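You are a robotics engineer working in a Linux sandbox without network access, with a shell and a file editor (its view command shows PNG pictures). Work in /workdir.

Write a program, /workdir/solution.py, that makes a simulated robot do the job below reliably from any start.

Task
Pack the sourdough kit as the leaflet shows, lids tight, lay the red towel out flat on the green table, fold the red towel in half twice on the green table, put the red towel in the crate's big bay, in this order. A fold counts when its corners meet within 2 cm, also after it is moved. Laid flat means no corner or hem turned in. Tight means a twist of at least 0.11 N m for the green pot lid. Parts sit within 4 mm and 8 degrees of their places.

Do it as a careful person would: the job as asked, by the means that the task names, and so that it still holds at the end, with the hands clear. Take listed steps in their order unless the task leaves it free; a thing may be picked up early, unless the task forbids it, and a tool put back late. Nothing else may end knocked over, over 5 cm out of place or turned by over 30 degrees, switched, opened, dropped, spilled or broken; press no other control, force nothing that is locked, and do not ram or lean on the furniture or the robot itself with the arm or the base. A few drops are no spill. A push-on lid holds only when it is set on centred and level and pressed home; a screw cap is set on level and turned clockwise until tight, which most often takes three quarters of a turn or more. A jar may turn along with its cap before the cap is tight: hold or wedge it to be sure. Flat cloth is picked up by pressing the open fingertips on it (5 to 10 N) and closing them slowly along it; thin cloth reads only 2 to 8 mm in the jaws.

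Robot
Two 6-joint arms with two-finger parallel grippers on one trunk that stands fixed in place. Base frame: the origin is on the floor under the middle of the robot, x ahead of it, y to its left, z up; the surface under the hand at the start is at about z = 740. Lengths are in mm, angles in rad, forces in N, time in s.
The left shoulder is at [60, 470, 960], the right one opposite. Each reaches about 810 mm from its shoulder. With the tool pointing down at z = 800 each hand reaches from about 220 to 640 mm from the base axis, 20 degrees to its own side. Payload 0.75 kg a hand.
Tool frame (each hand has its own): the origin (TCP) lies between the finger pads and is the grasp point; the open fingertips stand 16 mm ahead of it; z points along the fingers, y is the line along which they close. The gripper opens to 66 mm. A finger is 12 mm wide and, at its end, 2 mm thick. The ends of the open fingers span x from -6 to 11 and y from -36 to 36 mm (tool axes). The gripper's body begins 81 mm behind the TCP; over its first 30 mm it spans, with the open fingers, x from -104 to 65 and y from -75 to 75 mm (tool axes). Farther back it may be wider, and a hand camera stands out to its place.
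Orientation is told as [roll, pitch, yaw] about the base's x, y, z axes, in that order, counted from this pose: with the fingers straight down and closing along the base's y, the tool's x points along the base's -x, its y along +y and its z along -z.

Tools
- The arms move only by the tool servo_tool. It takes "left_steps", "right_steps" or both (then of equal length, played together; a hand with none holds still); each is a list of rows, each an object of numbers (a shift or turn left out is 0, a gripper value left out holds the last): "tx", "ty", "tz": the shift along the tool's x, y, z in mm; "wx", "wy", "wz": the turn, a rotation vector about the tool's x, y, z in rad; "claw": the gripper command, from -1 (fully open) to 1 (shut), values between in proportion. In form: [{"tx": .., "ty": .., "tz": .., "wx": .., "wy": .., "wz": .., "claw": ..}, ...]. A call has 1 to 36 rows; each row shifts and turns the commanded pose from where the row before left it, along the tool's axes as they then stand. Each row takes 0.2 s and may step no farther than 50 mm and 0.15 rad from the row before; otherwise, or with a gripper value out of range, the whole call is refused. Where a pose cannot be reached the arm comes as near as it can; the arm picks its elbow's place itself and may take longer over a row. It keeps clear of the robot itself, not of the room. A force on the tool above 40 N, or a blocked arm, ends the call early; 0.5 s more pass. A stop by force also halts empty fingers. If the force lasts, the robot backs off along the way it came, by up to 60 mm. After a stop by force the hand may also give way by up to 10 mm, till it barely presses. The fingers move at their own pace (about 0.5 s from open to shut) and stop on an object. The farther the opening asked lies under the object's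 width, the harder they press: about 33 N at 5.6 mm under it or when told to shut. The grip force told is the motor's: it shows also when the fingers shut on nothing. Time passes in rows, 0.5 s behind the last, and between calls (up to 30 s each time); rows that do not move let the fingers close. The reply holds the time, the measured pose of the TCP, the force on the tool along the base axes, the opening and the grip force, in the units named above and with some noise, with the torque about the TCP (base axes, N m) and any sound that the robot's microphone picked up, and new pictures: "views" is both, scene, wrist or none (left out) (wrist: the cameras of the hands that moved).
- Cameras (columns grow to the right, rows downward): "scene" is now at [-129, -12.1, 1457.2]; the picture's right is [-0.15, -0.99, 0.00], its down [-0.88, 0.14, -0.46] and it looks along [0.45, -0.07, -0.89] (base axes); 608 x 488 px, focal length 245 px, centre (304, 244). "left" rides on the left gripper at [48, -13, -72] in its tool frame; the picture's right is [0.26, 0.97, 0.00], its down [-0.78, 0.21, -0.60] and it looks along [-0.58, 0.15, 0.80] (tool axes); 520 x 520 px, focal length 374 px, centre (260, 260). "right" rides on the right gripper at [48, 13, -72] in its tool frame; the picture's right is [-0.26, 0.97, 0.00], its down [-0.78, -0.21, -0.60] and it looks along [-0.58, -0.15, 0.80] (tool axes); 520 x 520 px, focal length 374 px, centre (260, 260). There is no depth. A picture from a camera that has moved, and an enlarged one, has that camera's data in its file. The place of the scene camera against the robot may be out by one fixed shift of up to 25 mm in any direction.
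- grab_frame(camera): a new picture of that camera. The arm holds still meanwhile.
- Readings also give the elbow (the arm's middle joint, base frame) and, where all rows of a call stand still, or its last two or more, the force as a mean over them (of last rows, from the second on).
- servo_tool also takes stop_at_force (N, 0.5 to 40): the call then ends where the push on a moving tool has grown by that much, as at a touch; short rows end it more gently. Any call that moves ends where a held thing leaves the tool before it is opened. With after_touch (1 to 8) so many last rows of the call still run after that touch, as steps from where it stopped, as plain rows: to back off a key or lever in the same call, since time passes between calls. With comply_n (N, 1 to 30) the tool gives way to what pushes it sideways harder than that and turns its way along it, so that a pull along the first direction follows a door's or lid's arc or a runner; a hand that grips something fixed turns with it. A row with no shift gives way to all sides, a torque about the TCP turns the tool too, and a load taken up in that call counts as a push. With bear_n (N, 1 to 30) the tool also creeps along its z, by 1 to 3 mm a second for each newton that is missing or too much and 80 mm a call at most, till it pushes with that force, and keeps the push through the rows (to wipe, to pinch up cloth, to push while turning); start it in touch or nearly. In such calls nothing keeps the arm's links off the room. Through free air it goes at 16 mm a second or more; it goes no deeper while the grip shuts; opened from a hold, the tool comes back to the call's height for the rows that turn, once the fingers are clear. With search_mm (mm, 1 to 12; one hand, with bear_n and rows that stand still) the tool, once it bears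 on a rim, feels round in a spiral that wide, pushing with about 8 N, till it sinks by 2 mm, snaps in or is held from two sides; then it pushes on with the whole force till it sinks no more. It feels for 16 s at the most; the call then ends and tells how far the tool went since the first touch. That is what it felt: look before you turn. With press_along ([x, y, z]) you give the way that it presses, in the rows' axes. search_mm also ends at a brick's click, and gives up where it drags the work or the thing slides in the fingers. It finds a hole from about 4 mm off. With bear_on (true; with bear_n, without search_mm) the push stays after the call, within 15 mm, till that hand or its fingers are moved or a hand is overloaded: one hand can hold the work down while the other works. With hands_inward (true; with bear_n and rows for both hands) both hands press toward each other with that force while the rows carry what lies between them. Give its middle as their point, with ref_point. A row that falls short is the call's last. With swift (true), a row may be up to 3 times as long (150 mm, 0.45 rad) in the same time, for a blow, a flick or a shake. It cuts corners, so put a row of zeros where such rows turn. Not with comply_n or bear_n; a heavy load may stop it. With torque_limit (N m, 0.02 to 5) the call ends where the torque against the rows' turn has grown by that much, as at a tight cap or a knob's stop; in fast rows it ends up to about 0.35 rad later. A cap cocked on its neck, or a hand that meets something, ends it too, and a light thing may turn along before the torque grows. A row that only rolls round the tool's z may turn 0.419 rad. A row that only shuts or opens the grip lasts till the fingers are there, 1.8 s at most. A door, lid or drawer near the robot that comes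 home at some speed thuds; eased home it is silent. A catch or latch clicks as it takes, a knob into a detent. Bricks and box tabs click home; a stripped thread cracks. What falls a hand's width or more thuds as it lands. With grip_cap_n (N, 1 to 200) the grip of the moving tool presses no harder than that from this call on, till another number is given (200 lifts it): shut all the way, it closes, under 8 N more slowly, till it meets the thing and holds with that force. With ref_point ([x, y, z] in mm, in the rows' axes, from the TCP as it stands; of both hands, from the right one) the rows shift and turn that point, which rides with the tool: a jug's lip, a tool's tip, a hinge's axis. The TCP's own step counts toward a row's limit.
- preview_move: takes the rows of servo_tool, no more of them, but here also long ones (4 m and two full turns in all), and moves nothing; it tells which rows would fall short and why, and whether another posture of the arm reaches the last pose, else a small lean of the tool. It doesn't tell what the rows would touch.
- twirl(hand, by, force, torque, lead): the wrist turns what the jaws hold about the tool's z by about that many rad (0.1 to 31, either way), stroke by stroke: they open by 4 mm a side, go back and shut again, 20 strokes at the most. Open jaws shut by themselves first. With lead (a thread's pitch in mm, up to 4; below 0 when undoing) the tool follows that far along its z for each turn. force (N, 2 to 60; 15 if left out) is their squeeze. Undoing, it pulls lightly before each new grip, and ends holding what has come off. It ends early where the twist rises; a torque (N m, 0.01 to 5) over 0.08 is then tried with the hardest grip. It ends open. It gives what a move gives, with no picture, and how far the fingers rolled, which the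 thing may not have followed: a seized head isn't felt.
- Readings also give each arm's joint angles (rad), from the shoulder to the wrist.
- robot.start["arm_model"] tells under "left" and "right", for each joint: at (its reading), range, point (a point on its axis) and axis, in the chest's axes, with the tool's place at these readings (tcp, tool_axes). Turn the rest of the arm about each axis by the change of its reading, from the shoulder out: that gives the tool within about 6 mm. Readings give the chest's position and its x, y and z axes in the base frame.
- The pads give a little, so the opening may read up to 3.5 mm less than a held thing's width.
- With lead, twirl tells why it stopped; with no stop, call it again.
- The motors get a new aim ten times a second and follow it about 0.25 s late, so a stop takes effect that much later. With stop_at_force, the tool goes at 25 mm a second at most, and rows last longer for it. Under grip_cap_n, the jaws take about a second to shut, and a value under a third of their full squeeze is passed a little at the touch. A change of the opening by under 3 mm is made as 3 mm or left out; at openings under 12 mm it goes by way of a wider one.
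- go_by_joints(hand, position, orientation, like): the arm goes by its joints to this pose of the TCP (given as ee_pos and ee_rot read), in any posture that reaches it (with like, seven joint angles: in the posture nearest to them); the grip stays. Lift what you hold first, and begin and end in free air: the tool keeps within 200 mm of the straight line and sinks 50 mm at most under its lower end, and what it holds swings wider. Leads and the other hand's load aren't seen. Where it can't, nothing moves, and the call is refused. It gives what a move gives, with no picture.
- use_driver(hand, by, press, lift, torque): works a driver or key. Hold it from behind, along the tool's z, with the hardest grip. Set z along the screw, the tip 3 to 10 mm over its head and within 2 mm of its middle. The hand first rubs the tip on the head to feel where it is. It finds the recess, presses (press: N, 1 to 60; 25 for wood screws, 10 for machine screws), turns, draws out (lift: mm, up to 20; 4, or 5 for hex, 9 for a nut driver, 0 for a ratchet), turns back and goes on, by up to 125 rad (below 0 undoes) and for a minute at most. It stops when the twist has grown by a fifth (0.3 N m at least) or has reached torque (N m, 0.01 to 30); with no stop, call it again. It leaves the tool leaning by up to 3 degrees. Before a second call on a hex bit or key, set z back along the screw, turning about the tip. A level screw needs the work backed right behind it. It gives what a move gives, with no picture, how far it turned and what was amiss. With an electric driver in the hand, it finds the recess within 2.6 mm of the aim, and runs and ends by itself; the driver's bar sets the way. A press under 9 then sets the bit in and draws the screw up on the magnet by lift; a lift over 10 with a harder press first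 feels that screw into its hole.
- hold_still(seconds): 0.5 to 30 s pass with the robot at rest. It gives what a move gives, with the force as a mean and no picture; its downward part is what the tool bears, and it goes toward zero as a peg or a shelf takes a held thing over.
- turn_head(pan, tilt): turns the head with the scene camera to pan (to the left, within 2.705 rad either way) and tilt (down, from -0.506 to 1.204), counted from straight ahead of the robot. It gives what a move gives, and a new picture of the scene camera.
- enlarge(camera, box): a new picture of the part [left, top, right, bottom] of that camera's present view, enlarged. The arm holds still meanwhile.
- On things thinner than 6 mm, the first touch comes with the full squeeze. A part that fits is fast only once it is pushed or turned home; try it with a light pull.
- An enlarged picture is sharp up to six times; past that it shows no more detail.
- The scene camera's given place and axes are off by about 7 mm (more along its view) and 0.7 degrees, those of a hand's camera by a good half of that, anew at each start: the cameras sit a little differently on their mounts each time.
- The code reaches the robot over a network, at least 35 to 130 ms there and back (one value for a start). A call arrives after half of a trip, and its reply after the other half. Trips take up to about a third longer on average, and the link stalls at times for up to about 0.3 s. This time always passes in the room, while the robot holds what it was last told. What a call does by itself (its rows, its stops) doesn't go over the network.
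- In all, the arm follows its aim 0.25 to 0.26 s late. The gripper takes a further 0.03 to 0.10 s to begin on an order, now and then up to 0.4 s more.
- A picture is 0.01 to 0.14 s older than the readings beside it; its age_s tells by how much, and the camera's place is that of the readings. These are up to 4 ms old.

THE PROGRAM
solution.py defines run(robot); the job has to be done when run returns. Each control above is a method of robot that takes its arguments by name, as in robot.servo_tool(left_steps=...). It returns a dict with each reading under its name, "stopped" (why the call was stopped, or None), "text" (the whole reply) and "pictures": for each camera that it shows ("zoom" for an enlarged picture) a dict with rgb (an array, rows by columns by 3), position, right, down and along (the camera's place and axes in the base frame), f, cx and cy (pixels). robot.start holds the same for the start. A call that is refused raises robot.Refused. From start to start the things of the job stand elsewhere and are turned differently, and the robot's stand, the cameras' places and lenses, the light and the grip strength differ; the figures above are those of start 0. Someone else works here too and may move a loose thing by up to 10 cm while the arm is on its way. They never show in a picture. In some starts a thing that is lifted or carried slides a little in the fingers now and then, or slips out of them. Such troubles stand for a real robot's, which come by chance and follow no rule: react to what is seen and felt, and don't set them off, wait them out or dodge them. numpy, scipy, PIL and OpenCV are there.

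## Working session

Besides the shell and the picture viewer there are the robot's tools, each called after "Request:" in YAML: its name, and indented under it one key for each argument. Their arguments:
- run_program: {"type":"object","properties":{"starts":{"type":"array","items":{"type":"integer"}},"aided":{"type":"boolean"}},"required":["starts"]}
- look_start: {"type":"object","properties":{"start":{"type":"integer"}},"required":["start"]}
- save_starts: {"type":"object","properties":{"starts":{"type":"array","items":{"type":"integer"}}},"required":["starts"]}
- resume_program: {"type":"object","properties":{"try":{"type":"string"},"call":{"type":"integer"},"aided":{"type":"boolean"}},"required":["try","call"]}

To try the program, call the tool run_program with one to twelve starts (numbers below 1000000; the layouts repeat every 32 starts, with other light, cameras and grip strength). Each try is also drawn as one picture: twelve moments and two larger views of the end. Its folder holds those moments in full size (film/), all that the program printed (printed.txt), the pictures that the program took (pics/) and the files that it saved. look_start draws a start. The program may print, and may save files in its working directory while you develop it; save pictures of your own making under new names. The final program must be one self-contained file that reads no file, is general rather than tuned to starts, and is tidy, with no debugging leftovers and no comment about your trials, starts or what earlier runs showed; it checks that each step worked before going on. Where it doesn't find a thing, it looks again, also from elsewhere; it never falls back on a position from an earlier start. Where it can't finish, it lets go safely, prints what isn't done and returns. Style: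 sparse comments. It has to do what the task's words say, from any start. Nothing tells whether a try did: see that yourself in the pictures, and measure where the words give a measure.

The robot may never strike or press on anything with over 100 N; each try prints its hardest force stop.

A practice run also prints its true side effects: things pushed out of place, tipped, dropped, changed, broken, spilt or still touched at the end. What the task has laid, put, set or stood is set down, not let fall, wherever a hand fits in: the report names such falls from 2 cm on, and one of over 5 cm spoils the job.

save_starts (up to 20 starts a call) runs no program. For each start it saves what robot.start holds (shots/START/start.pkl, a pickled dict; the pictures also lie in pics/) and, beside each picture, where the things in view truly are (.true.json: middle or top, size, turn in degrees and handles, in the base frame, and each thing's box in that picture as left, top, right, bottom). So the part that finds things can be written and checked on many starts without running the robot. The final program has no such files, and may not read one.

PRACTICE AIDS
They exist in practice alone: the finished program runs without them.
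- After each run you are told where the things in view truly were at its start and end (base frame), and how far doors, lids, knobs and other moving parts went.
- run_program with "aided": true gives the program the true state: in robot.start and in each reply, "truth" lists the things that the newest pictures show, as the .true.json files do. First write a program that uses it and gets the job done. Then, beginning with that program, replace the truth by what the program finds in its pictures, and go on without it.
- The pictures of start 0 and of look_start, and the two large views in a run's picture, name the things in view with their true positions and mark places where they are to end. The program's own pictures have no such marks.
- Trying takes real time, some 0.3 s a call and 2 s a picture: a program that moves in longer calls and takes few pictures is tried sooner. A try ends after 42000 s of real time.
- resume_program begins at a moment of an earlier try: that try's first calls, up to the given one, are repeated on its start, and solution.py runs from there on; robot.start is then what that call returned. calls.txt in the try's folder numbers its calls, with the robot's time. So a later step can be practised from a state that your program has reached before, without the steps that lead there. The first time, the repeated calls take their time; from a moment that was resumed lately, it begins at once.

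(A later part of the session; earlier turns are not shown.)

Request:
run_program:
  starts: [0,2,3,4,6,7,8,9,11,12,13,15]
  aided: true

```text
start 0: the program ran to its end; ended at 914 s after 560 calls; force stops 0; side effects: sk starter on the floor; sk starter lid on the floor; sk flour on the floor; sk flour lid on the floor; sk seed on the floor; sk salt on the floor; picture: runs/035_start0/film.png
truly, at the start (base frame, mm): sourdough kit crate middle [567.0, -420.0, 758.0], turned -146.0 degrees; starter pot middle [504.0, 285.0, 771.0], turned 110.0 degrees; flour pot middle [333.0, 466.0, 768.0], turned -43.0 degrees; seed pot middle [601.0, 205.0, 765.0], turned 9.0 degrees; salt pot middle [330.0, 351.0, 762.0], turned -121.0 degrees; round flour brush middle [403.0, 417.0, 768.0], turned -93.0 degrees; small bowl scraper middle [411.0, 307.0, 776.0], turned -72.0 degrees; green pot lid middle [308.0, 278.0, 747.0], turned 84.0 degrees; yellow pot lid middle [496.0, 99.0, 747.0], turned 173.0 degrees; purple pot lid middle [533.0, 443.0, 747.0], turned -25.0 degrees; blue pot lid middle [357.0, 114.0, 747.0], turned 46.0 degrees; red towel middle [414.0, -28.0, 757.0], its own corners [[471.0, 8.0, 741.0], [531.0, -96.0, 743.0], [353.0, -21.0, 748.0], [348.0, 95.0, 752.0]], 26% lying open; green table top [600.0, -70.0, 740.0], turned -90.0 degrees; crate's big bay top [601.0, -472.0, 745.0], turned -146.0 degrees; scraper rest middle [411.0, 307.0, 749.0], turned -72.0 degrees
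truly, at the end (base frame, mm): sourdough kit crate middle [466.0, -415.0, 758.0], turned -5.0 degrees; starter pot middle [352.0, 612.0, 31.0], turned 154.0 degrees; salt pot middle [410.0, 594.0, 19.0], turned -108.0 degrees; round flour brush middle [534.0, 576.0, 19.0], turned -101.0 degrees; small bowl scraper middle [179.0, 543.0, 2.0], turned -166.0 degrees; green pot lid middle [2664.0, 792.0, 27.0], turned -170.0 degrees; purple pot lid middle [543.0, 497.0, 747.0], turned -50.0 degrees; red towel middle [227.0, 30.0, 930.0], its own corners [[276.0, 125.0, 874.0], [206.0, 153.0, 795.0], [239.0, -103.0, 974.0], [223.0, -146.0, 897.0]], 18% lying open; green table top [600.0, -70.0, 740.0], turned -90.0 degrees; crate's big bay top [472.0, -353.0, 745.0], turned -5.0 degrees

start 2: the program ran to its end; ended at 941 s after 580 calls; force stops 0; side effects: sk starter on the floor; sk starter lid on the floor; sk flour on the floor; sk flour lid on the floor; sk seed on the floor; sk salt on the floor; picture: runs/035_start2/film.png
truly, at the start (base frame, mm): sourdough kit crate middle [601.0, -340.0, 758.0], turned -119.0 degrees; starter pot middle [514.0, 232.0, 771.0], turned 154.0 degrees; flour pot middle [348.0, 358.0, 768.0], turned -118.0 degrees; seed pot middle [606.0, 85.0, 765.0], turned -117.0 degrees; salt pot middle [610.0, 405.0, 762.0], turned -74.0 degrees; round flour brush middle [424.0, 236.0, 768.0], turned 0.0 degrees; small bowl scraper middle [533.0, 440.0, 776.0], turned -112.0 degrees; green pot lid middle [604.0, 278.0, 747.0], turned 161.0 degrees; yellow pot lid middle [488.0, 95.0, 747.0], turned -158.0 degrees; purple pot lid middle [507.0, 334.0, 747.0], turned -180.0 degrees; blue pot lid middle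 [320.0, 178.0, 747.0], turned -120.0 degrees; red towel middle [410.0, -37.0, 758.0], its own corners [[470.0, 22.0, 741.0], [540.0, -83.0, 752.0], [350.0, -58.0, 741.0], [351.0, 77.0, 741.0]], 29% lying open; green table top [600.0, -20.0, 740.0], turned -90.0 degrees; crate's big bay top [656.0, -370.0, 745.0], turned -119.0 degrees; scraper rest middle [533.0, 440.0, 749.0], turned -112.0 degrees
truly, at the end (base frame, mm): sourdough kit crate middle [473.0, -434.0, 758.0], turned -9.0 degrees; starter pot middle [341.0, 659.0, 31.0], turned -140.0 degrees; flour pot middle [355.0, 600.0, 28.0], turned -79.0 degrees; salt pot middle [254.0, 481.0, 22.0], turned 38.0 degrees; round flour brush middle [-285.0, 417.0, 19.0], turned -1.0 degrees; small bowl scraper middle [150.0, 579.0, 2.0], turned 45.0 degrees; green pot lid middle [417.0, 715.0, 8.0], turned 5.0 degrees; yellow pot lid middle [549.0, 678.0, 8.0], turned -117.0 degrees; purple pot lid middle [342.0, 659.0, 70.0], turned -130.0 degrees; blue pot lid middle [345.0, 659.0, 85.0], turned -41.0 degrees; red towel middle [111.0, 13.0, 1040.0], its own corners [[135.0, 202.0, 882.0], [116.0, 165.0, 1156.0], [122.0, -158.0, 1160.0], [122.0, -168.0, 870.0]], 9% lying open; green table top [600.0, -20.0, 740.0], turned -90.0 degrees; crate's big bay top [483.0, -373.0, 745.0], turned -9.0 degrees

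start 3: the program ran to its end; ended at 819 s after 470 calls; force stops 0; side effects: sk rest tipped; sk starter on the floor; sk starter lid on the floor; sk flour on the floor; sk flour lid on the floor; sk seed on the floor; picture: runs/035_start3/film.png
truly, at the start (base frame, mm): sourdough kit crate middle [553.0, -454.0, 758.0], turned -15.0 degrees; starter pot middle [492.0, 58.0, 771.0], turned -172.0 degrees; flour pot middle [417.0, 151.0, 768.0], turned -70.0 degrees; seed pot middle [634.0, 300.0, 765.0], turned -140.0 degrees; salt pot middle [343.0, 327.0, 762.0], turned -47.0 degrees; round flour brush middle [576.0, 410.0, 768.0], turned -9.0 degrees; small bowl scraper middle [324.0, 230.0, 776.0], turned -57.0 degrees; green pot lid middle [390.0, 41.0, 747.0], turned -91.0 degrees; yellow pot lid middle [670.0, -132.0, 747.0], turned 71.0 degrees; purple pot lid middle [652.0, 188.0, 747.0], turned -23.0 degrees; blue pot lid middle [312.0, 136.0, 747.0], turned 120.0 degrees; red towel middle [430.0, -118.0, 759.0], its own corners [[481.0, -69.0, 741.0], [550.0, -166.0, 741.0], [351.0, -127.0, 741.0], [335.0, -5.0, 751.0]], 27% lying open; green table top [600.0, -120.0, 740.0], turned -90.0 degrees; crate's big bay top [569.0, -394.0, 745.0], turned -15.0 degrees; scraper rest middle [324.0, 230.0, 749.0], turned -57.0 degrees
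truly, at the end (base frame, mm): sourdough kit crate middle [522.0, -467.0, 758.0], turned -7.0 degrees; starter pot middle [-151.0, 386.0, 26.0], turned -71.0 degrees; flour pot middle [333.0, 580.0, 28.0], turned -20.0 degrees; seed pot middle [187.0, 412.0, 21.0], turned -73.0 degrees; salt pot middle [603.0, 522.0, 19.0], turned -138.0 degrees; round flour brush middle [210.0, 378.0, 28.0], turned 8.0 degrees; small bowl scraper middle [818.0, 741.0, 2.0], turned -161.0 degrees; green pot lid middle [466.0, 286.0, 8.0], turned 43.0 degrees; purple pot lid middle [8370.0, 1589.0, 22.0], turned 8.0 degrees; blue pot lid middle [358.0, 529.0, 8.0], turned 159.0 degrees; red towel middle [450.0, 45.0, 760.0], its own corners [[319.0, 9.0, 741.0], [327.0, -21.0, 752.0], [561.0, 110.0, 796.0], [393.0, 61.0, 761.0]], 29% lying open; green table top [600.0, -120.0, 740.0], turned -90.0 degrees; crate's big bay top [529.0, -405.0, 745.0], turned -7.0 degrees; sourdough kit leaflet middle [830.0, 215.0, 873.0], turned -91.0 degrees

start 4: the program ran to its end; ended at 953 s after 585 calls; force stops 0; side effects: sk starter on the floor; sk flour on the floor; sk flour lid on the floor; sk seed on the floor; sk seed lid on the floor; sk salt on the floor; picture: runs/035_start4/film.png
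truly, at the start (base frame, mm): sourdough kit crate middle [527.0, -310.0, 758.0], turned -172.0 degrees; starter pot middle [341.0, 184.0, 771.0], turned -135.0 degrees; flour pot middle [550.0, 250.0, 768.0], turned 4.0 degrees; seed pot middle [384.0, 318.0, 765.0], turned -81.0 degrees; salt pot middle [568.0, 33.0, 762.0], turned 38.0 degrees; round flour brush middle [329.0, 533.0, 768.0], turned -62.0 degrees; small bowl scraper middle [417.0, 414.0, 776.0], turned -104.0 degrees; green pot lid middle [506.0, 571.0, 747.0], turned -156.0 degrees; yellow pot lid middle [597.0, 413.0, 747.0], turned -67.0 degrees; purple pot lid middle [323.0, 449.0, 747.0], turned -36.0 degrees; blue pot lid middle [309.0, 301.0, 747.0], turned -41.0 degrees; red towel middle [380.0, 32.0, 759.0], its own corners [[431.0, 81.0, 741.0], [500.0, -16.0, 741.0], [301.0, 23.0, 741.0], [285.0, 145.0, 751.0]], 27% lying open; green table top [550.0, 30.0, 740.0], turned -90.0 degrees; crate's big bay top [536.0, -371.0, 745.0], turned -172.0 degrees; scraper rest middle [417.0, 414.0, 749.0], turned -104.0 degrees
truly, at the end (base frame, mm): sourdough kit crate middle [465.0, -400.0, 758.0], turned -5.0 degrees; seed pot middle [274.0, 996.0, 21.0], turned 13.0 degrees; round flour brush middle [329.0, 533.0, 768.0], turned -62.0 degrees; small bowl scraper middle [657.0, 1121.0, 2.0], turned -3.0 degrees; green pot lid middle [506.0, 571.0, 747.0], turned -156.0 degrees; yellow pot lid middle [-1360.0, 1124.0, 8.0], turned -70.0 degrees; purple pot lid middle [688.0, 627.0, 8.0], turned -59.0 degrees; blue pot lid middle [218.0, 298.0, 747.0], turned -70.0 degrees; red towel middle [442.0, 128.0, 742.0], its own corners [[444.0, 343.0, 745.0], [436.0, 339.0, 741.0], [595.0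, -19.0, 741.0], [591.0, -18.0, 751.0]], 51% lying open; green table top [550.0, 30.0, 740.0], turned -90.0 degrees; crate's big bay top [470.0, -338.0, 745.0], turned -5.0 degrees

start 6: the program ran to its end; ended at 858 s after 511 calls; force stops 0; side effects: sk starter on the floor; sk starter lid on the floor; sk flour on the floor; sk flour lid on the floor; sk seed on the floor; sk seed lid on the floor; picture: runs/035_start6/film.png
truly, at the start (base frame, mm): sourdough kit crate middle [605.0, -438.0, 758.0], turned -94.0 degrees; starter pot middle [589.0, 24.0, 771.0], turned 26.0 degrees; flour pot middle [647.0, 241.0, 768.0], turned 140.0 degrees; seed pot middle [354.0, 149.0, 765.0], turned -134.0 degrees; salt pot middle [629.0, -165.0, 762.0], turned 86.0 degrees; round flour brush middle [582.0, 107.0, 768.0], turned -3.0 degrees; small bowl scraper middle [394.0, 300.0, 776.0], turned -69.0 degrees; green pot lid middle [635.0, 358.0, 747.0], turned 20.0 degrees; yellow pot lid middle [507.0, 366.0, 747.0], turned 88.0 degrees; purple pot lid middle [353.0, 400.0, 747.0], turned 120.0 degrees; blue pot lid middle [487.0, 67.0, 747.0], turned 38.0 degrees; red towel middle [413.0, -109.0, 756.0], its own corners [[455.0, -69.0, 741.0], [544.0, -143.0, 752.0], [350.0, -121.0, 741.0], [319.0, -6.0, 741.0]], 28% lying open; green table top [600.0, -120.0, 740.0], turned -90.0 degrees; crate's big bay top [667.0, -442.0, 745.0], turned -94.0 degrees
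truly, at the end (base frame, mm):

start 7: the program ran to its end; ended at 855 s after 505 calls; force stops 1, the hardest at 41 N; side effects: sk starter on the floor; sk starter lid on the floor; sk flour on the floor; sk flour lid on the floor; sk seed on the floor; sk seed lid on the floor; picture: runs/035_start7/film.png
truly, at the start (base frame, mm): sourdough kit crate middle [543.0, -442.0, 758.0], turned 74.0 degrees; starter pot middle [582.0, 95.0, 771.0], turned -18.0 degrees; flour pot middle [350.0, 84.0, 768.0], turned -68.0 degrees; seed pot middle [590.0, 296.0, 765.0], turned 46.0 degrees; salt pot middle [501.0, 41.0, 762.0], turned -109.0 degrees; round flour brush middle [386.0, 282.0, 768.0], turned -98.0 degrees; small bowl scraper middle [456.0, 287.0, 776.0], turned -89.0 degrees; green pot lid middle [338.0, 368.0, 747.0], turned 7.0 degrees; yellow pot lid middle [611.0, -72.0, 747.0], turned -1.0 degrees; purple pot lid middle [294.0, 275.0, 747.0], turned 21.0 degrees; blue pot lid middle [436.0, 71.0, 747.0], turned -172.0 degrees; red towel middle [341.0, -98.0, 757.0], its own corners [[397.0, -60.0, 741.0], [464.0, -151.0, 750.0], [270.0, -110.0, 741.0], [280.0, 28.0, 742.0]], 30% lying open; green table top [550.0, -70.0, 740.0], turned -90.0 degrees; crate's big bay top [483.0, -425.0, 745.0], turned 74.0 degrees; scraper rest middle [456.0, 287.0, 749.0], turned -89.0 degrees
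truly, at the end (base frame, mm): sourdough kit crate middle [454.0, -449.0, 758.0], turned 20.0 degrees; starter pot middle [130.0, 502.0, 26.0], turned 117.0 degrees; flour pot middle [51.0, 755.0, 24.0], turned 68.0 degrees; seed pot middle [47.0, 599.0, 21.0], turned -166.0 degrees; salt pot middle [191.0, 532.0, 19.0], turned -62.0 degrees; round flour brush middle [720.0, 508.0, 19.0], turned -18.0 degrees; small bowl scraper middle [612.0, 752.0, 30.0], turned 28.0 degrees; green pot lid middle [370.0, 609.0, 7.0], turned 69.0 degrees; purple pot lid middle [473.0, 1410.0, 8.0], turned 54.0 degrees; blue pot lid middle [237.0, 644.0, 7.0], turned -108.0 degrees; red towel middle [366.0, 1.0, 1008.0], its own corners [[341.0, 44.0, 945.0], [380.0, 37.0, 946.0], [280.0, 21.0, 1016.0], [319.0, 45.0, 983.0]], 10% lying open; green table top [550.0, -70.0, 740.0], turned -90.0 degrees; crate's big bay top [433.0, -391.0, 745.0], turned 20.0 degrees

start 8: the program ran to its end; ended at 915 s after 576 calls; force stops 0; side effects: sk starter on the floor; sk starter lid on the floor; sk flour on the floor; sk flour lid on the floor; sk seed on the floor; sk seed lid on the floor; picture: runs/035_start8/film.png
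truly, at the start (base frame, mm): sourdough kit crate middle [599.0, -342.0, 758.0], turned 177.0 degrees; starter pot middle [485.0, 340.0, 771.0], turned -82.0 degrees; flour pot middle [532.0, -10.0, 768.0], turned -88.0 degrees; seed pot middle [508.0, 231.0, 765.0], turned -36.0 degrees; salt pot middle [465.0, 74.0, 762.0], turned -63.0 degrees; round flour brush middle [553.0, 134.0, 768.0], turned -136.0 degrees; small bowl scraper middle [402.0, 276.0, 776.0], turned -67.0 degrees; green pot lid middle [271.0, 423.0, 747.0], turned 40.0 degrees; yellow pot lid middle [298.0, 165.0, 747.0], turned -15.0 degrees; purple pot lid middle [571.0, 352.0, 747.0], turned -26.0 degrees; blue pot lid middle [501.0, 445.0, 747.0], turned 120.0 degrees; red towel middle [380.0, -68.0, 759.0], its own corners [[431.0, -19.0, 741.0], [500.0, -116.0, 741.0], [301.0, -77.0, 741.0], [285.0, 45.0, 751.0]], 27% lying open; green table top [550.0, -70.0, 740.0], turned -90.0 degrees; crate's big bay top [596.0, -403.0, 745.0], turned 177.0 degrees; scraper rest middle [402.0, 276.0, 749.0], turned -67.0 degrees
truly, at the end (base frame, mm): sourdough kit crate middle [495.0, -484.0, 758.0], turned 25.0 degrees; starter pot middle [275.0, 659.0, 26.0], turned 171.0 degrees; seed pot middle [362.0, 629.0, 25.0], turned 32.0 degrees; salt pot middle [-95.0, 362.0, 22.0], turned 6.0 degrees; small bowl scraper middle [910.0, 845.0, 30.0], turned 23.0 degrees; green pot lid middle [186.0, 618.0, 8.0], turned 34.0 degrees; yellow pot lid middle [-457.0, 580.0, 7.0], turned 41.0 degrees; purple pot lid middle [2925.0, -126.0, 22.0], turned 172.0 degrees; blue pot lid middle [265.0, 798.0, 20.0], turned -102.0 degrees; red towel middle [422.0, 27.0, 744.0], its own corners [[302.0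, -139.0, 741.0], [572.0, -167.0, 755.0], [593.0, 216.0, 741.0], [292.0, 194.0, 751.0]], 83% lying open; green table top [550.0, -70.0, 740.0], turned -90.0 degrees; crate's big bay top [468.0, -428.0, 745.0], turned 25.0 degrees

start 9: the program ran to its end; ended at 868 s after 533 calls; force stops 0; side effects: sk starter on the floor; sk starter lid on the floor; sk flour lid on the floor; sk seed on the floor; sk seed lid on the floor; sk salt on the floor; picture: runs/035_start9/film.png
truly, at the start (base frame, mm): sourdough kit crate middle [528.0, -401.0, 758.0], turned 94.0 degrees; starter pot middle [554.0, 55.0, 771.0], turned 168.0 degrees; flour pot middle [326.0, 391.0, 768.0], turned -178.0 degrees; seed pot middle [339.0, 188.0, 765.0], turned -93.0 degrees; salt pot middle [389.0, 66.0, 762.0], turned -116.0 degrees; round flour brush middle [642.0, 268.0, 768.0], turned 125.0 degrees; small bowl scraper middle [410.0, 321.0, 776.0], turned -72.0 degrees; green pot lid middle [281.0, 308.0, 747.0], turned -74.0 degrees; yellow pot lid middle [651.0, -135.0, 747.0], turned 50.0 degrees; purple pot lid middle [544.0, 215.0, 747.0], turned -141.0 degrees; blue pot lid middle [427.0, -11.0, 747.0], turned 90.0 degrees; red towel middle [430.0, -118.0, 759.0], its own corners [[481.0, -69.0, 741.0], [550.0, -166.0, 741.0], [351.0, -127.0, 741.0], [335.0, -5.0, 751.0]], 27% lying open; green table top [600.0, -120.0, 740.0], turned -90.0 degrees; crate's big bay top [466.0, -406.0, 745.0], turned 94.0 degrees; scraper rest middle [410.0, 321.0, 749.0], turned -72.0 degrees
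truly, at the end (base frame, mm):

start 11: the program ran to its end; ended at 1059 s after 602 calls; force stops 0; side effects: sk starter on the floor; sk starter lid on the floor; sk flour lid on the floor; sk seed lid on the floor; sk salt on the floor; sk salt lid on the floor; picture: runs/035_start11/film.png
truly, at the start (base frame, mm): sourdough kit crate middle [723.0, -288.0, 758.0], turned -143.0 degrees; starter pot middle [570.0, 463.0, 771.0], turned -125.0 degrees; flour pot middle [460.0, 553.0, 768.0], turned 88.0 degrees; seed pot middle [589.0, 577.0, 765.0], turned 176.0 degrees; salt pot middle [582.0, 272.0, 762.0], turned 130.0 degrees; round flour brush middle [508.0, 181.0, 768.0], turned 80.0 degrees; small bowl scraper middle [498.0, 305.0, 776.0], turned -110.0 degrees; green pot lid middle [412.0, 402.0, 747.0], turned -19.0 degrees; yellow pot lid middle [363.0, 191.0, 747.0], turned 36.0 degrees; purple pot lid middle [370.0, 497.0, 747.0], turned 50.0 degrees; blue pot lid middle [367.0, 288.0, 747.0], turned 13.0 degrees; red towel middle [480.0, 32.0, 759.0], its own corners [[531.0, 81.0, 741.0], [600.0, -16.0, 741.0], [401.0, 23.0, 741.0], [385.0, 145.0, 751.0]], 27% lying open; green table top [650.0, 30.0, 740.0], turned -90.0 degrees; crate's big bay top [760.0, -338.0, 745.0], turned -143.0 degrees; scraper rest middle [498.0, 305.0, 749.0], turned -110.0 degrees; sourdough kit leaflet middle [789.0, 355.0, 873.0], turned -103.0 degrees
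truly, at the end (base frame, mm): sourdough kit crate middle [496.0, -406.0, 758.0], turned 2.0 degrees; starter pot middle [342.0, 706.0, 31.0], turned -85.0 degrees; flour pot middle [460.0, 553.0, 768.0], turned 88.0 degrees; seed pot middle [589.0, 577.0, 765.0], turned 176.0 degrees; round flour brush middle [70.0, 713.0, 19.0], turned 163.0 degrees; small bowl scraper middle [362.0, 870.0, 2.0], turned -122.0 degrees; green pot lid middle [415.0, 714.0, 8.0], turned 153.0 degrees; purple pot lid middle [70.0, 1022.0, 7.0], turned 97.0 degrees; blue pot lid middle [388.0, 683.0, 15.0], turned -140.0 degrees; red towel middle [496.0, 66.0, 773.0], its own corners [[532.0, 179.0, 749.0], [557.0, 180.0, 741.0], [321.0, 63.0, 741.0], [397.0, -54.0, 741.0]], 24% lying open; green table top [650.0, 30.0, 740.0], turned -90.0 degrees; crate's big bay top [493.0, -344.0, 745.0], turned 2.0 degrees; sourdough kit leaflet middle [800.0, 362.0, 873.0], turned -102.0 degrees

start 12: the program ran to its end; ended at 1029 s after 611 calls; force stops 0; side effects: sk starter on the floor; sk starter lid on the floor; sk flour on the floor; sk flour lid on the floor; sk seed on the floor; sk seed lid on the floor; picture: runs/035_start12/film.png
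truly, at the start (base frame, mm): sourdough kit crate middle [555.0, -440.0, 758.0], turned -128.0 degrees; starter pot middle [574.0, 159.0, 771.0], turned 53.0 degrees; flour pot middle [304.0, 194.0, 768.0], turned 16.0 degrees; seed pot middle [608.0, -154.0, 765.0], turned 57.0 degrees; salt pot middle [319.0, 86.0, 762.0], turned -25.0 degrees; round flour brush middle [492.0, -13.0, 768.0], turned 56.0 degrees; small bowl scraper middle [551.0, 275.0, 776.0], turned -101.0 degrees; green pot lid middle [657.0, 264.0, 747.0], turned 146.0 degrees; yellow pot lid middle [604.0, 394.0, 747.0], turned -170.0 degrees; purple pot lid middle [405.0, 38.0, 747.0], turned -60.0 degrees; blue pot lid middle [492.0, 187.0, 747.0], turned 136.0 degrees; red towel middle [430.0, -118.0, 759.0], its own corners [[481.0, -69.0, 741.0], [550.0, -166.0, 741.0], [351.0, -127.0, 741.0], [335.0, -5.0, 751.0]], 27% lying open; green table top [600.0, -120.0, 740.0], turned -90.0 degrees; crate's big bay top [604.0, -478.0, 745.0], turned -128.0 degrees; scraper rest middle [551.0, 275.0, 749.0], turned -101.0 degrees
truly, at the end (base frame, mm):

start 13: the program ran to its end; ended at 956 s after 585 calls; force stops 0; side effects: sk starter on the floor; sk flour on the floor; sk seed on the floor; sk seed lid on the floor; sk salt on the floor; sk salt lid on the floor; picture: runs/035_start13/film.png
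truly, at the start (base frame, mm): sourdough kit crate middle [489.0, -499.0, 758.0], turned -168.0 degrees; starter pot middle [497.0, 241.0, 771.0], turned 110.0 degrees; flour pot middle [378.0, 50.0, 768.0], turned -121.0 degrees; seed pot middle [558.0, 93.0, 765.0], turned -13.0 degrees; salt pot middle [481.0, 74.0, 762.0], turned 94.0 degrees; round flour brush middle [502.0, -6.0, 768.0], turned -4.0 degrees; small bowl scraper middle [282.0, 192.0, 776.0], turned -91.0 degrees; green pot lid middle [277.0, 40.0, 747.0], turned 1.0 degrees; yellow pot lid middle [308.0, 343.0, 747.0], turned -132.0 degrees; purple pot lid middle [388.0, 168.0, 747.0], turned 86.0 degrees; blue pot lid middle [601.0, 365.0, 747.0], turned 27.0 degrees; red towel middle [403.0, -146.0, 758.0], its own corners [[456.0, -92.0, 741.0], [509.0, -198.0, 746.0], [323.0, -150.0, 741.0], [338.0, -36.0, 741.0]], 26% lying open; green table top [550.0, -170.0, 740.0], turned -90.0 degrees; crate's big bay top [502.0, -560.0, 745.0], turned -168.0 degrees; scraper rest middle [282.0, 192.0, 749.0], turned -91.0 degrees
truly, at the end (base frame, mm): sourdough kit crate middle [455.0, -499.0, 758.0], turned -9.0 degrees; starter pot middle [410.0, 601.0, 31.0], turned 141.0 degrees; flour pot middle [335.0, 508.0, 28.0], turned -48.0 degrees; seed pot middle [148.0, 551.0, 21.0], turned 75.0 degrees; salt pot middle [123.0, 489.0, 22.0], turned 149.0 degrees; round flour brush middle [731.0, -54.0, 759.0], turned 16.0 degrees; small bowl scraper middle [1008.0, 606.0, 30.0], turned 8.0 degrees; green pot lid middle [241.0, 28.0, 747.0], turned -4.0 degrees; yellow pot lid middle [334.0, 508.0, 54.0], turned -103.0 degrees; purple pot lid middle [405.0, 504.0, 8.0], turned 38.0 degrees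; blue pot lid middle [549.0, 568.0, 8.0], turned 109.0 degrees; red towel middle [88.0, 1.0, 1013.0], its own corners [[86.0, 156.0, 1121.0], [85.0, 183.0, 845.0], [94.0, -187.0, 860.0], [103.0, -157.0, 1138.0]], 14% lying open; green table top [550.0, -170.0, 740.0], turned -90.0 degrees

start 15: the program ran to its end; ended at 959 s after 544 calls; force stops 0; side effects: sk rest tipped; sk starter on the floor; sk starter lid on the floor; sk flour on the floor; sk flour lid on the floor; sk seed on the floor; picture: runs/035_start15/film.png
truly, at the start (base frame, mm): sourdough kit crate middle [576.0, -568.0, 758.0], turned 106.0 degrees; starter pot middle [321.0, 129.0, 771.0], turned -33.0 degrees; flour pot middle [365.0, -48.0, 768.0], turned 156.0 degrees; seed pot middle [621.0, 119.0, 765.0], turned -23.0 degrees; salt pot middle [392.0, 35.0, 762.0], turned 79.0 degrees; round flour brush middle [624.0, 12.0, 768.0], turned -46.0 degrees; small bowl scraper middle [455.0, 130.0, 776.0], turned -101.0 degrees; green pot lid middle [349.0, 302.0, 747.0], turned 32.0 degrees; yellow pot lid middle [436.0, 274.0, 747.0], turned 78.0 degrees; purple pot lid middle [527.0, -11.0, 747.0], turned 130.0 degrees; blue pot lid middle [649.0, -114.0, 747.0], turned 165.0 degrees; red towel middle [420.0, -238.0, 757.0], its own corners [[467.0, -209.0, 741.0], [547.0, -256.0, 746.0], [344.0, -270.0, 741.0], [321.0, -144.0, 741.0]], 28% lying open; green table top [600.0, -220.0, 740.0], turned -90.0 degrees; crate's big bay top [516.0, -585.0, 745.0], turned 106.0 degrees
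truly, at the end (base frame, mm): sourdough kit crate middle [549.0, -506.0, 758.0], turned 27.0 degrees; starter pot middle [358.0, 451.0, 31.0], turned -14.0 degrees; flour pot middle [-175.0, 368.0, 28.0], turned -8.0 degrees; seed pot middle [74.0, 464.0, 21.0], turned 88.0 degrees; salt pot middle [341.0, 515.0, 19.0], turned -175.0 degrees; round flour brush middle [-115.0, 380.0, 19.0], turned -140.0 degrees; small bowl scraper middle [331.0, 556.0, 2.0], turned -170.0 degrees; green pot lid middle [-879.0, 344.0, 8.0], turned 173.0 degrees; purple pot lid middle [177.0, 457.0, 7.0], turned 171.0 degrees; red towel middle [293.0, -4.0, 935.0], its own corners [[286.0, -204.0, 868.0], [271.0, -182.0, 852.0], [287.0, 193.0, 851.0], [292.0, 182.0, 854.0]], 8% lying open; green table top [600.0, -220.0, 740.0], turned -90.0 degrees; crate's big bay top [521.0, -450.0, 745.0], turned 27.0 degrees
```

```bash
cd /workdir; for s in 0 2 3 4 6 7 8 9 11 12 13 15; do echo "== $s"; grep -E "CHECKPOINT|TROUBLE|FOLD2|GAP|TOWEL|EXCEPTION|REGRIP|NEATEN|SPREAD|CAP|CLEAR left|fold1" runs/035_start$s/out.txt | cut -c1-120 | awk '{printf "%s | ", $0} END {print ""}' | sed 's/CHECKPOINT/CK/g; s/ False/ F/g; s/ True/ T/g; s/\[False/[F/g'; done
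```

```text
== 0
91 171s CLEAR left [('purple pot lid', [543.0, 497.0, 747.0])] | 97 171s CLEAR left [('purple pot lid', [543.0, 497.0, 747.0])] | 202 314s CK aside | 219 342s REGRIP right F [] | 243 377s REGRIP left T [8] | 286 457s NEATEN 1 [F  T F F] T T 395 F | 286 457s SPREAD N | 328 538s NEATEN -1 [F F F F] T T 392 T | 328 538s CK flat | 362 607s fold1 [28 29 30 31 32 33 34 34 37 37 36 35 36 34] | 362 607s CK fold1 | 362 607s FOLD2 B real 2545 | 381 644s GAP laid B 17 | 389 656s GAP seen B 18 T | 389 656s CK fold2 | 424 688s GAP seen B 12 T | 424 688s TOWEL T real 3311 | 454 736s CK aside | 471 766s REGRIP left F [] | 491 797s REGRIP right T [8] | 511 831s REGRIP left F [] | 532 867s REGRIP right F [] | 543 888s REGRIP right F [] | 560 914s CAP | 
== 2
91 171s CLEAR left [] | 177 278s CK aside | 194 307s REGRIP right F [] | 222 343s REGRIP left T [2] | 248 385s NEATEN 1 [F F F F] T F 379 F | 248 385s SPREAD N | 293 468s NEATEN -1 [F F F F] T T 391 T | 293 468s CK flat | 327 532s fold1 [39 37 34 33 33 37 37 37 34 32 36 35 35 35] | 327 532s CK fold1 | 327 532s FOLD2 B real 2305 | 346 569s GAP laid B 25 | 353 576s GAP again B 24 | 361 586s GAP seen B 24 T | 361 586s CK fold2 | 396 620s GAP seen B 14 T | 396 620s TOWEL T real 3141 | 427 670s CK aside | 444 699s REGRIP right F [] | 464 728s REGRIP left F [] | 484 763s REGRIP right T [23] | 520 827s NEATEN 1 [ T F F  T] T F 377 F | 520 827s SPREAD N | 564 913s NEATEN -1 [F F  T F] T F 367 F | 564 913s SPREAD X | 580 941s CAP | 
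== 3
91 175s CLEAR left [] | 117 214s CK aside | 134 241s REGRIP left F [] | 142 255s TROUBLE the towel slipped out of the fingers | 154 276s REGRIP left T [33] | 192 338s NEATEN 1 [F F F F] T F 395 F | 192 338s SPREAD N | 234 420s NEATEN -1 [F F F F] T T 393 T | 234 420s CK flat | 268 483s fold1 [33 36 35 34 36 35 35 35 35 35 36 36 35 35] | 268 483s CK fold1 | 268 483s FOLD2 A real 1998 | 286 512s GAP laid A 269 | 294 525s GAP seen A 269 T | 294 525s TOWEL TROUBLE the second fold is uneven | 303 530s CK aside | 320 558s REGRIP right F [] | 335 584s REGRIP left T [1] | 358 620s REGRIP left T [3] | 380 656s REGRIP left T [3] | 402 693s REGRIP right F [] | 413 714s REGRIP right F [] | 429 743s REGRIP left F [] | 440 765s REGRIP left F [] | 458 793s REGRIP right F [] | 469 819s REGRIP right T [4] | 470 819s CAP | 
== 4
81 147s CLEAR left [('blue pot lid', [334.0, 212.0, 747.0])] | 87 147s CLEAR left [('blue pot lid', [334.0, 212.0, 747.0])] | 214 322s CK aside | 231 351s REGRIP right F [] | 256 386s REGRIP left T [5] | 282 429s NEATEN 1 [F F F F] T F 394 F | 282 429s SPREAD N | 324 510s NEATEN -1 [F F F F] T T 389 T | 324 510s CK flat | 358 580s fold1 [38 36 33 32 33 38 35 34 34 34 36 35 34 34] | 358 580s CK fold1 | 358 580s FOLD2 B real 2533 | 377 618s GAP laid B 17 | 385 628s GAP seen B 16 T | 385 628s CK fold2 | 420 661s GAP seen B 7 T | 420 661s TOWEL T real 3303 | 450 708s CK aside | 467 738s REGRIP right F [] | 486 768s REGRIP left T [3] | 519 826s NEATEN 1 [ T F F F] T F 389 F | 519 826s SPREAD N | 561 907s NEATEN -1 [F F F F] T T 391 T | 561 907s CK flat | 585 953s CAP | 
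== 6
91 178s CLEAR left [] | 156 268s CK aside | 173 298s REGRIP left F [] | 198 334s REGRIP left T [1] | 223 378s NEATEN 1 [F F F F] T F 395 F | 223 378s SPREAD N | 265 459s NEATEN -1 [F F F F] T T 391 T | 265 459s CK flat | 299 528s fold1 [29 31 32 33 33 34 34 34 34 35 36 34 33 36] | 299 528s CK fold1 | 299 528s FOLD2 B real 2067 | 318 565s GAP laid B 264 | 326 577s GAP seen B 264 T | 326 577s TOWEL TROUBLE the second fold is uneven | 335 582s CK aside | 352 612s REGRIP right F [] | 367 638s REGRIP left F [] | 378 660s REGRIP left F [] | 380 660s TROUBLE the towel cannot be reached | 391 680s REGRIP left F [] | 393 680s TROUBLE the towel cannot be reached | 404 699s REGRIP left F [] | 406 699s TROUBLE the towel cannot be reached | 417 719s REGRIP left F [] | 419 719s TROUBLE the towel cannot be reached | 430 738s REGRIP left F [] | 432 738s TROUBLE the towel cannot be reached | 443 758s REGRIP left F [] | 445 758s TROUBLE the towel cannot be reached | 456 778s REGRIP left F [] | 458 778s TROUBLE the towel cannot be reached | 469 797s REGRIP left F [] | 471 797s TROUBLE the towel cannot be reached | 482 817s REGRIP left F [] | 484 817s TROUBLE the towel cannot be reached | 495 837s REGRIP left F [] | 497 837s TROUBLE the towel cannot be reached | 508 856s REGRIP left F [] | 510 856s TROUBLE the towel cannot be reached | 511 858s CAP | 
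== 7
91 183s CLEAR left [] | 137 246s CK aside | 154 274s REGRIP right F [] | 175 306s REGRIP left T [3] | 194 340s REGRIP right F [] | 199 348s TROUBLE the towel cannot be reached | 210 367s REGRIP right F [] | 212 367s TROUBLE the towel cannot be reached | 223 386s REGRIP right F [] | 241 414s REGRIP left F [] | 252 435s REGRIP left F [] | 273 466s REGRIP right T [13] | 293 501s REGRIP right T [7] | 315 536s REGRIP left T [24] | 341 579s NEATEN 1 [F F  T F] T F 393 F | 341 579s SPREAD N | 383 661s NEATEN -1 [F F F F] T T 384 T | 383 661s CK flat | 417 729s fold1 [35 31 30 38 39 37 37 36 38 38 39 39 38 40] | 417 729s CK fold1 | 417 729s FOLD2 A real 4401 | 435 758s GAP laid A 34 | 442 766s GAP again A 30 | 450 779s GAP seen A 32 T | 450 779s CK fold2 | 488 827s TOWEL TROUBLE the towel slipped out of the fingers | 505 855s CAP | 
== 8
91 169s CLEAR left [] | 197 303s CK aside | 214 331s REGRIP left F [] | 230 355s TROUBLE the towel slipped out of the fingers | 242 376s REGRIP left F [] | 265 408s REGRIP right F [] | 287 443s REGRIP left F [] | 307 477s REGRIP right F [] | 336 520s REGRIP right T [4] | 369 577s NEATEN 1 [F F F  T] F F 306 F | 369 577s SPREAD N | 396 623s NEATEN -1 [F F F  T] F F 332 F | 396 623s SPREAD F | 446 706s NEATEN 1 [F F F F] T T 394 T | 446 706s CK flat | 480 770s fold1 [30 27 28 28 30 31 30 28 24 21 20 19 27 27] | 480 770s TOWEL TROUBLE the first fold is uneven | 489 774s CK aside | 507 803s REGRIP left F [] | 531 837s REGRIP right T [10] | 558 880s NEATEN 1 [F F F F] T F 392 F | 558 880s SPREAD N | 576 915s CAP | 
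== 9
91 173s CLEAR left [] | 136 235s CK aside | 153 262s REGRIP left F [] | 175 293s REGRIP right T [4] | 201 336s NEATEN 1 [F F F F] T F 386 F | 201 336s SPREAD N | 243 416s NEATEN -1 [F F F F] T T 394 T | 243 416s CK flat | 277 483s fold1 [45 47 52 53 53 52 51 52 52 53 54 55 57 60] | 277 483s CK fold1 | 277 483s FOLD2 A real 2046 | 302 525s GAP laid A 269 | 310 538s GAP seen A 269 F | 310 538s TOWEL TROUBLE the second fold is uneven | 339 564s CK aside | 357 594s REGRIP right F [] | 373 622s REGRIP left F [] | 384 644s REGRIP left F [] | 401 670s REGRIP right F [] | 412 690s REGRIP right F [] | 440 726s REGRIP right T [6] | 467 769s NEATEN 1 [F F  T F] F F 321 F | 467 769s SPREAD N | 498 819s NEATEN -1 [F F F F] F F 317 F | 498 819s SPREAD F | 524 858s NEATEN 1 [F F F F] F F 339 F | 524 858s SPREAD N | 533 868s CAP | 
== 11
81 163s CLEAR left [] | 204 332s CK aside | 221 361s REGRIP right F [] | 242 393s REGRIP left F [] | 265 432s REGRIP right T [6] | 291 477s NEATEN 1 [F F  T F] F F 353 F | 291 477s SPREAD N | 321 530s NEATEN -1 [F F F F] F T 388 F | 321 530s SPREAD F | 369 620s NEATEN 1 [F  T F F] T T 393 F | 369 620s SPREAD N | 411 703s NEATEN -1 [F  T F  T] T T 394 F | 411 703s SPREAD X | 435 753s NEATEN -1 [ T F F F] F T 394 F | 435 753s SPREAD X | 459 800s NEATEN -1 [ T F F  T] F T 393 F | 459 800s SPREAD X | 501 886s NEATEN -1 [F F F F] T T 391 F | 501 886s SPREAD F | 541 962s NEATEN 1 [F F F F] T T 393 T | 541 962s CK flat | 578 1025s fold1 [52 57 50 48 45 40 36 35 32 33 34 33 32 24] | 578 1025s TOWEL TROUBLE the first fold is uneven | 587 1030s CK aside | 602 1059s CAP | 
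== 12
91 172s CLEAR left [] | 178 291s CK aside | 195 319s REGRIP left F [] | 218 352s REGRIP right T [4] | 244 394s NEATEN 1 [F F F F] T F 396 F | 244 394s SPREAD N | 276 452s NEATEN -1 [F F F F] T F 346 F | 276 452s SPREAD F | 300 489s NEATEN 1 [F F F F] T F 396 F | 300 489s SPREAD N | 332 549s NEATEN -1 [F F F F] T F 354 F | 332 549s SPREAD F | 376 625s NEATEN 1 [ T F F F] T T 399 F | 376 625s SPREAD N | 418 704s NEATEN -1 [ T F F F] T T 389 F | 418 704s SPREAD X | 442 750s NEATEN -1 [F F F  T] T F 339 F | 442 750s SPREAD X | 473 802s NEATEN -1 [ T F F  T] F F 338 F | 488 829s REGRIP right F [] | 512 861s REGRIP left T [1] | 538 903s NEATEN 1 [F F F F] T F 385 F | 538 903s SPREAD N | 580 982s NEATEN -1 [F F F F] T F 383 F | 580 982s SPREAD F | 602 1018s NEATEN 1 [F  T F F] T F 387 F | 602 1018s SPREAD N | 611 1029s CAP | 
== 13
91 165s CLEAR left [('round flour brush', [731.0, -54.0, 759.0]), ('green pot lid', [277.0, 38.0, 747.0])] | 103 181s CLEAR left [('round flour brush', [731.0, -54.0, 759.0]), ('green pot lid', [277.0, 38.0, 747.0])] | 210 319s CK aside | 227 348s REGRIP left F [] | 251 384s NEATEN 1 [F F F F] T F 395 F | 251 384s SPREAD N | 291 452s NEATEN -1 [ T F F F] F T 387 F | 291 452s SPREAD X | 316 500s NEATEN -1 [F F F  T] F T 393 F | 316 500s SPREAD X | 350 561s NEATEN -1 [ T F  T  T] F F 172 F | 366 589s REGRIP right F [] | 389 620s REGRIP left T [8] | 409 653s REGRIP right F [] | 414 660s TROUBLE the towel cannot be reached | 425 679s REGRIP right F [] | 444 707s REGRIP left F [] | 467 741s REGRIP left T [9] | 501 798s NEATEN 1 [F F F F] T F 386 F | 501 798s SPREAD N | 546 884s NEATEN -1 [F F  T F] T T 384 F | 546 884s SPREAD X | 571 931s NEATEN -1 [ T F F  T] F T 391 F | 571 931s SPREAD X | 585 956s CAP | 
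== 15
91 170s CLEAR left [('green pot lid', [307.0, 227.0, 747.0])] | 103 186s CLEAR left [] | 169 272s CK aside | 186 300s REGRIP left F [] | 208 332s REGRIP left T [0] | 228 367s REGRIP right F [] | 250 403s REGRIP right T [2] | 271 438s REGRIP left F [] | 291 474s REGRIP right F [] | 316 514s REGRIP left T [14] | 349 570s NEATEN 1 [ T F  T F] T F 391 F | 349 570s SPREAD N | 391 649s NEATEN -1 [ T F F F] T T 392 F | 391 649s SPREAD X | 415 698s NEATEN -1 [F F F  T] F T 394 F | 415 698s SPREAD X | 439 744s NEATEN -1 [F F F  T] F T 392 F | 439 744s SPREAD X | 481 831s NEATEN -1 [F  T F F] T T 396 F | 481 831s SPREAD X | 531 937s NEATEN -1 [F F F F] T T 391 T | 531 937s CK flat | 544 959s CAP | 
```

```bash
cd /workdir && cat seg.sh pics.sh strip.py; bash seg.sh 035_start0 362 430 200; bash pics.sh 035_start0 360 430
```

```text
# seg.sh run_start from to [width]
grep -vE "lower|  find" runs/$1/out.txt | awk -v a=$2 -v b=$3 '$1+0>=a && $1+0<=b' | sed "s/  */ /g; s/\.0\([],]\)/\1/g; s/'//g; s/ {}//" | cut -c1-${4:-200}
# pics.sh run_start from to
ls runs/$1/s[0-9]*.jpg | awk -v a=$2 -v b=$3 -F'/s' '{n=$NF+0; if(n>=a && n<=b) print $0}'
import sys,cv2,numpy as np,os
# strip.py cols width files...
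cols,w=int(sys.argv[1]),int(sys.argv[2]); h=int(w*.78); T=[]
for f in sys.argv[3:]:
    I=cv2.imread(f); k=min(w/I.shape[1],h/I.shape[0]); I=cv2.resize(I,None,fx=k,fy=k,interpolation=cv2.INTER_AREA)[:h,:w]
    I=cv2.copyMakeBorder(I,0,h-I.shape[0],0,w-I.shape[1],0); cv2.putText(I,f.split('start')[-1][:-4].replace('/s0',' '),(2,12),0,.42,(255,255,255),1); T.append(I)
T+=[0*T[0]]*(-len(T)%cols)
cv2.imwrite('/workdir/v/a.png',np.vstack([np.hstack(T[i:i+cols]) for i in range(0,len(T),cols)]))
362 607s look area 0.485 flaw 10.3 [397.5 166.1 389.6 177.5] [[452, -80], [601, -8], [450, 350], [287, 280]] [([440, 347], 96), ([285, 280], 84), ([454, -82], 83), ([600, -6], 91)]
362 607s CLOTH [[603, -16, 741], [609, -9, 741], [447, 344, 743], [443, 342, 741]] 0.51 755.0
362 607s fold1 [28 29 30 31 32 33 34 34 37 37 36 35 36 34]
362 607s CHECKPOINT fold1
362 607s FOLD2 B real 2545
364 607s look area 0.486 flaw 10.3 [398.1 166.4 390.1 177.6] [[453, -81], [602, -8], [451, 351], [287, 281]] [([441, 347], 96), ([286, 281], 84), ([456, -82], 84), ([601, -6], 91)]
364 607s CLOTH [[603, -16, 741], [609, -9, 741], [447, 344, 743], [443, 342, 741]] 0.51 755.0
369 617s moved True [(left, array([0.9, 0.4, 1.5]), 50, 16, [-11.1, 6.4, 1.6]), (right, array([-0. , 2.4, 2.7]), 50.4, 33, [-4.8, -11.1, 2.1])]
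371 627s pinch left [507.5 158.2 742. ] lean 17 [-0.9 -1.8 1.9] 7.9 50.0 20
371 627s pinch right [383.9 100.8 742. ] lean 33 [1.8 1.5 2.3] 8.3 50.0 20
373 631s moved True [(left, array([-1.9, -1.6, 1.5]), 4, 14, [-2.2, -0.8, -3.4]), (right, array([1.1, 1.9, 2.8]), 3.6, 38, [7.5, 15.5, 1.7])]
374 631s CLOTH lifted [[524, 149, 795], [526, 150, 800], [510, 177, 797], [513, 157, 795]] 0.06 998.0
375 639s moved True [(left, array([-1.1, 1.6, 1.9]), 4, 25, [-5.5, 3.4, -2.3]), (right, array([-3.8, 5.7, 4.8]), 3.6, 25, [-3.6, -3.2, -3.2])]
376 641s moved True [(left, array([-0.6, -0.4, 2. ]), 4, 25, [-0.1, -2.2, 2.6]), (right, array([-2.8, 5. , 3.4]), 3.6, 25, [-1.5, 1, 2.8])]
377 641s CLOTH hung [[370, 104, 750], [370, 107, 759], [346, 106, 756], [362, 103, 754]] 0.06 962.0
378 643s flung 643.1 [(array([-2. , 0.6, 2.7]), 4.0), (array([-2.8, 5.9, 2.8]), 3.6)]
379 643s CLOTH flung [[497, 121, 741], [493, 119, 743], [481, 121, 742], [492, 109, 741]] 0.23 798.0
380 644s moved True [(left, array([ 6.6, -2.2, 8.8]), 4, 25, [3.7, -3.6, 6.1]), (right, array([1.5, 7.9, 7.9]), 3.6, 25, [1.9, 2.8, 6.6])]
381 644s CLOTH laid [[493, 123, 741], [488, 122, 743], [476, 124, 742], [487, 111, 741]] 0.25 776.0
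381 644s GAP laid B 17
389 656s look area 0.259 flaw 11.9 [179.9 202.9 180.1 197.5] [[284, -44], [487, -49], [485, 130], [288, 135]] [([491, 120], 95), ([289, 134], 89), ([286, -41], 96), ([501, -36], 93)]
389 656s CLOTH [[492, 124, 741], [488, 123, 743], [475, 125, 742], [487, 112, 741]] 0.26 763.0
389 656s GAP seen B 18 True
389 656s CHECKPOINT fold2
397 656s look area 0.254 flaw 11.8 [178.4 201. 178.5 196.1] [[281, -44], [482, -49], [480, 129], [284, 134]] [([486, 118], 97), ([284, 132], 85), ([282, -40], 96), ([495, -36], 94)]
397 656s CLOTH [[492, 124, 741], [488, 123, 743], [475, 125, 742], [487, 112, 741]] 0.26 763.0
400 663s CLOTH nose [[492, 124, 741], [488, 123, 743], [475, 125, 742], [487, 112, 741]] 0.26 763.0
405 668s pinch right [311.2 44.5 742. ] lean 8 [-9.3 5.4 0.2] 6.5 50.0 9
407 675s moved True [(right, array([ 2. , -0.6, 2.4]), 4.3, 7, [9.8, 5.3, -2.3])]
408 675s CLOTH wall [[398, -48, 742], [396, -53, 741], [397, -63, 741], [408, -50, 742]] 0.21 833.0
409 680s moved True [(right, array([1.6, 2.9, 1.6]), 4.3, 7, [1.5, 1.7, 3.3])]
410 680s CLOTH towed [[398, -229, 747], [395, -230, 747], [399, -233, 746], [407, -231, 747]] 0.25 782.0
424 688s look area 0.276 flaw 11.4 [202. 188.9 201. 191.8] [[369, -425], [558, -438], [573, -238], [382, -223]] [([579, -242], 83), ([386, -224], 88), ([380, -423], 104), ([562, -439], 79)]
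424 688s CLOTH [[398, -229, 747], [395, -230, 747], [399, -233, 746], [407, -230, 747]] 0.26 769.0
424 688s GAP seen B 12 True
424 688s TOWEL True real 3311
430 688s CLOTH END [[398, -229, 747], [395, -230, 747], [399, -233, 746], [407, -230, 747]] 0.26 769.0
runs/035_start0/s0362_look.jpg
runs/035_start0/s0364_look.jpg
runs/035_start0/s0374_lifted.jpg
runs/035_start0/s0377_hung.jpg
runs/035_start0/s0379_flung.jpg
runs/035_start0/s0381_laid.jpg
runs/035_start0/s0389_look.jpg
runs/035_start0/s0397_look.jpg
runs/035_start0/s0400_nose.jpg
runs/035_start0/s0400_nose_right.jpg
runs/035_start0/s0408_wall.jpg
runs/035_start0/s0410_towed.jpg
runs/035_start0/s0424_look.jpg
```

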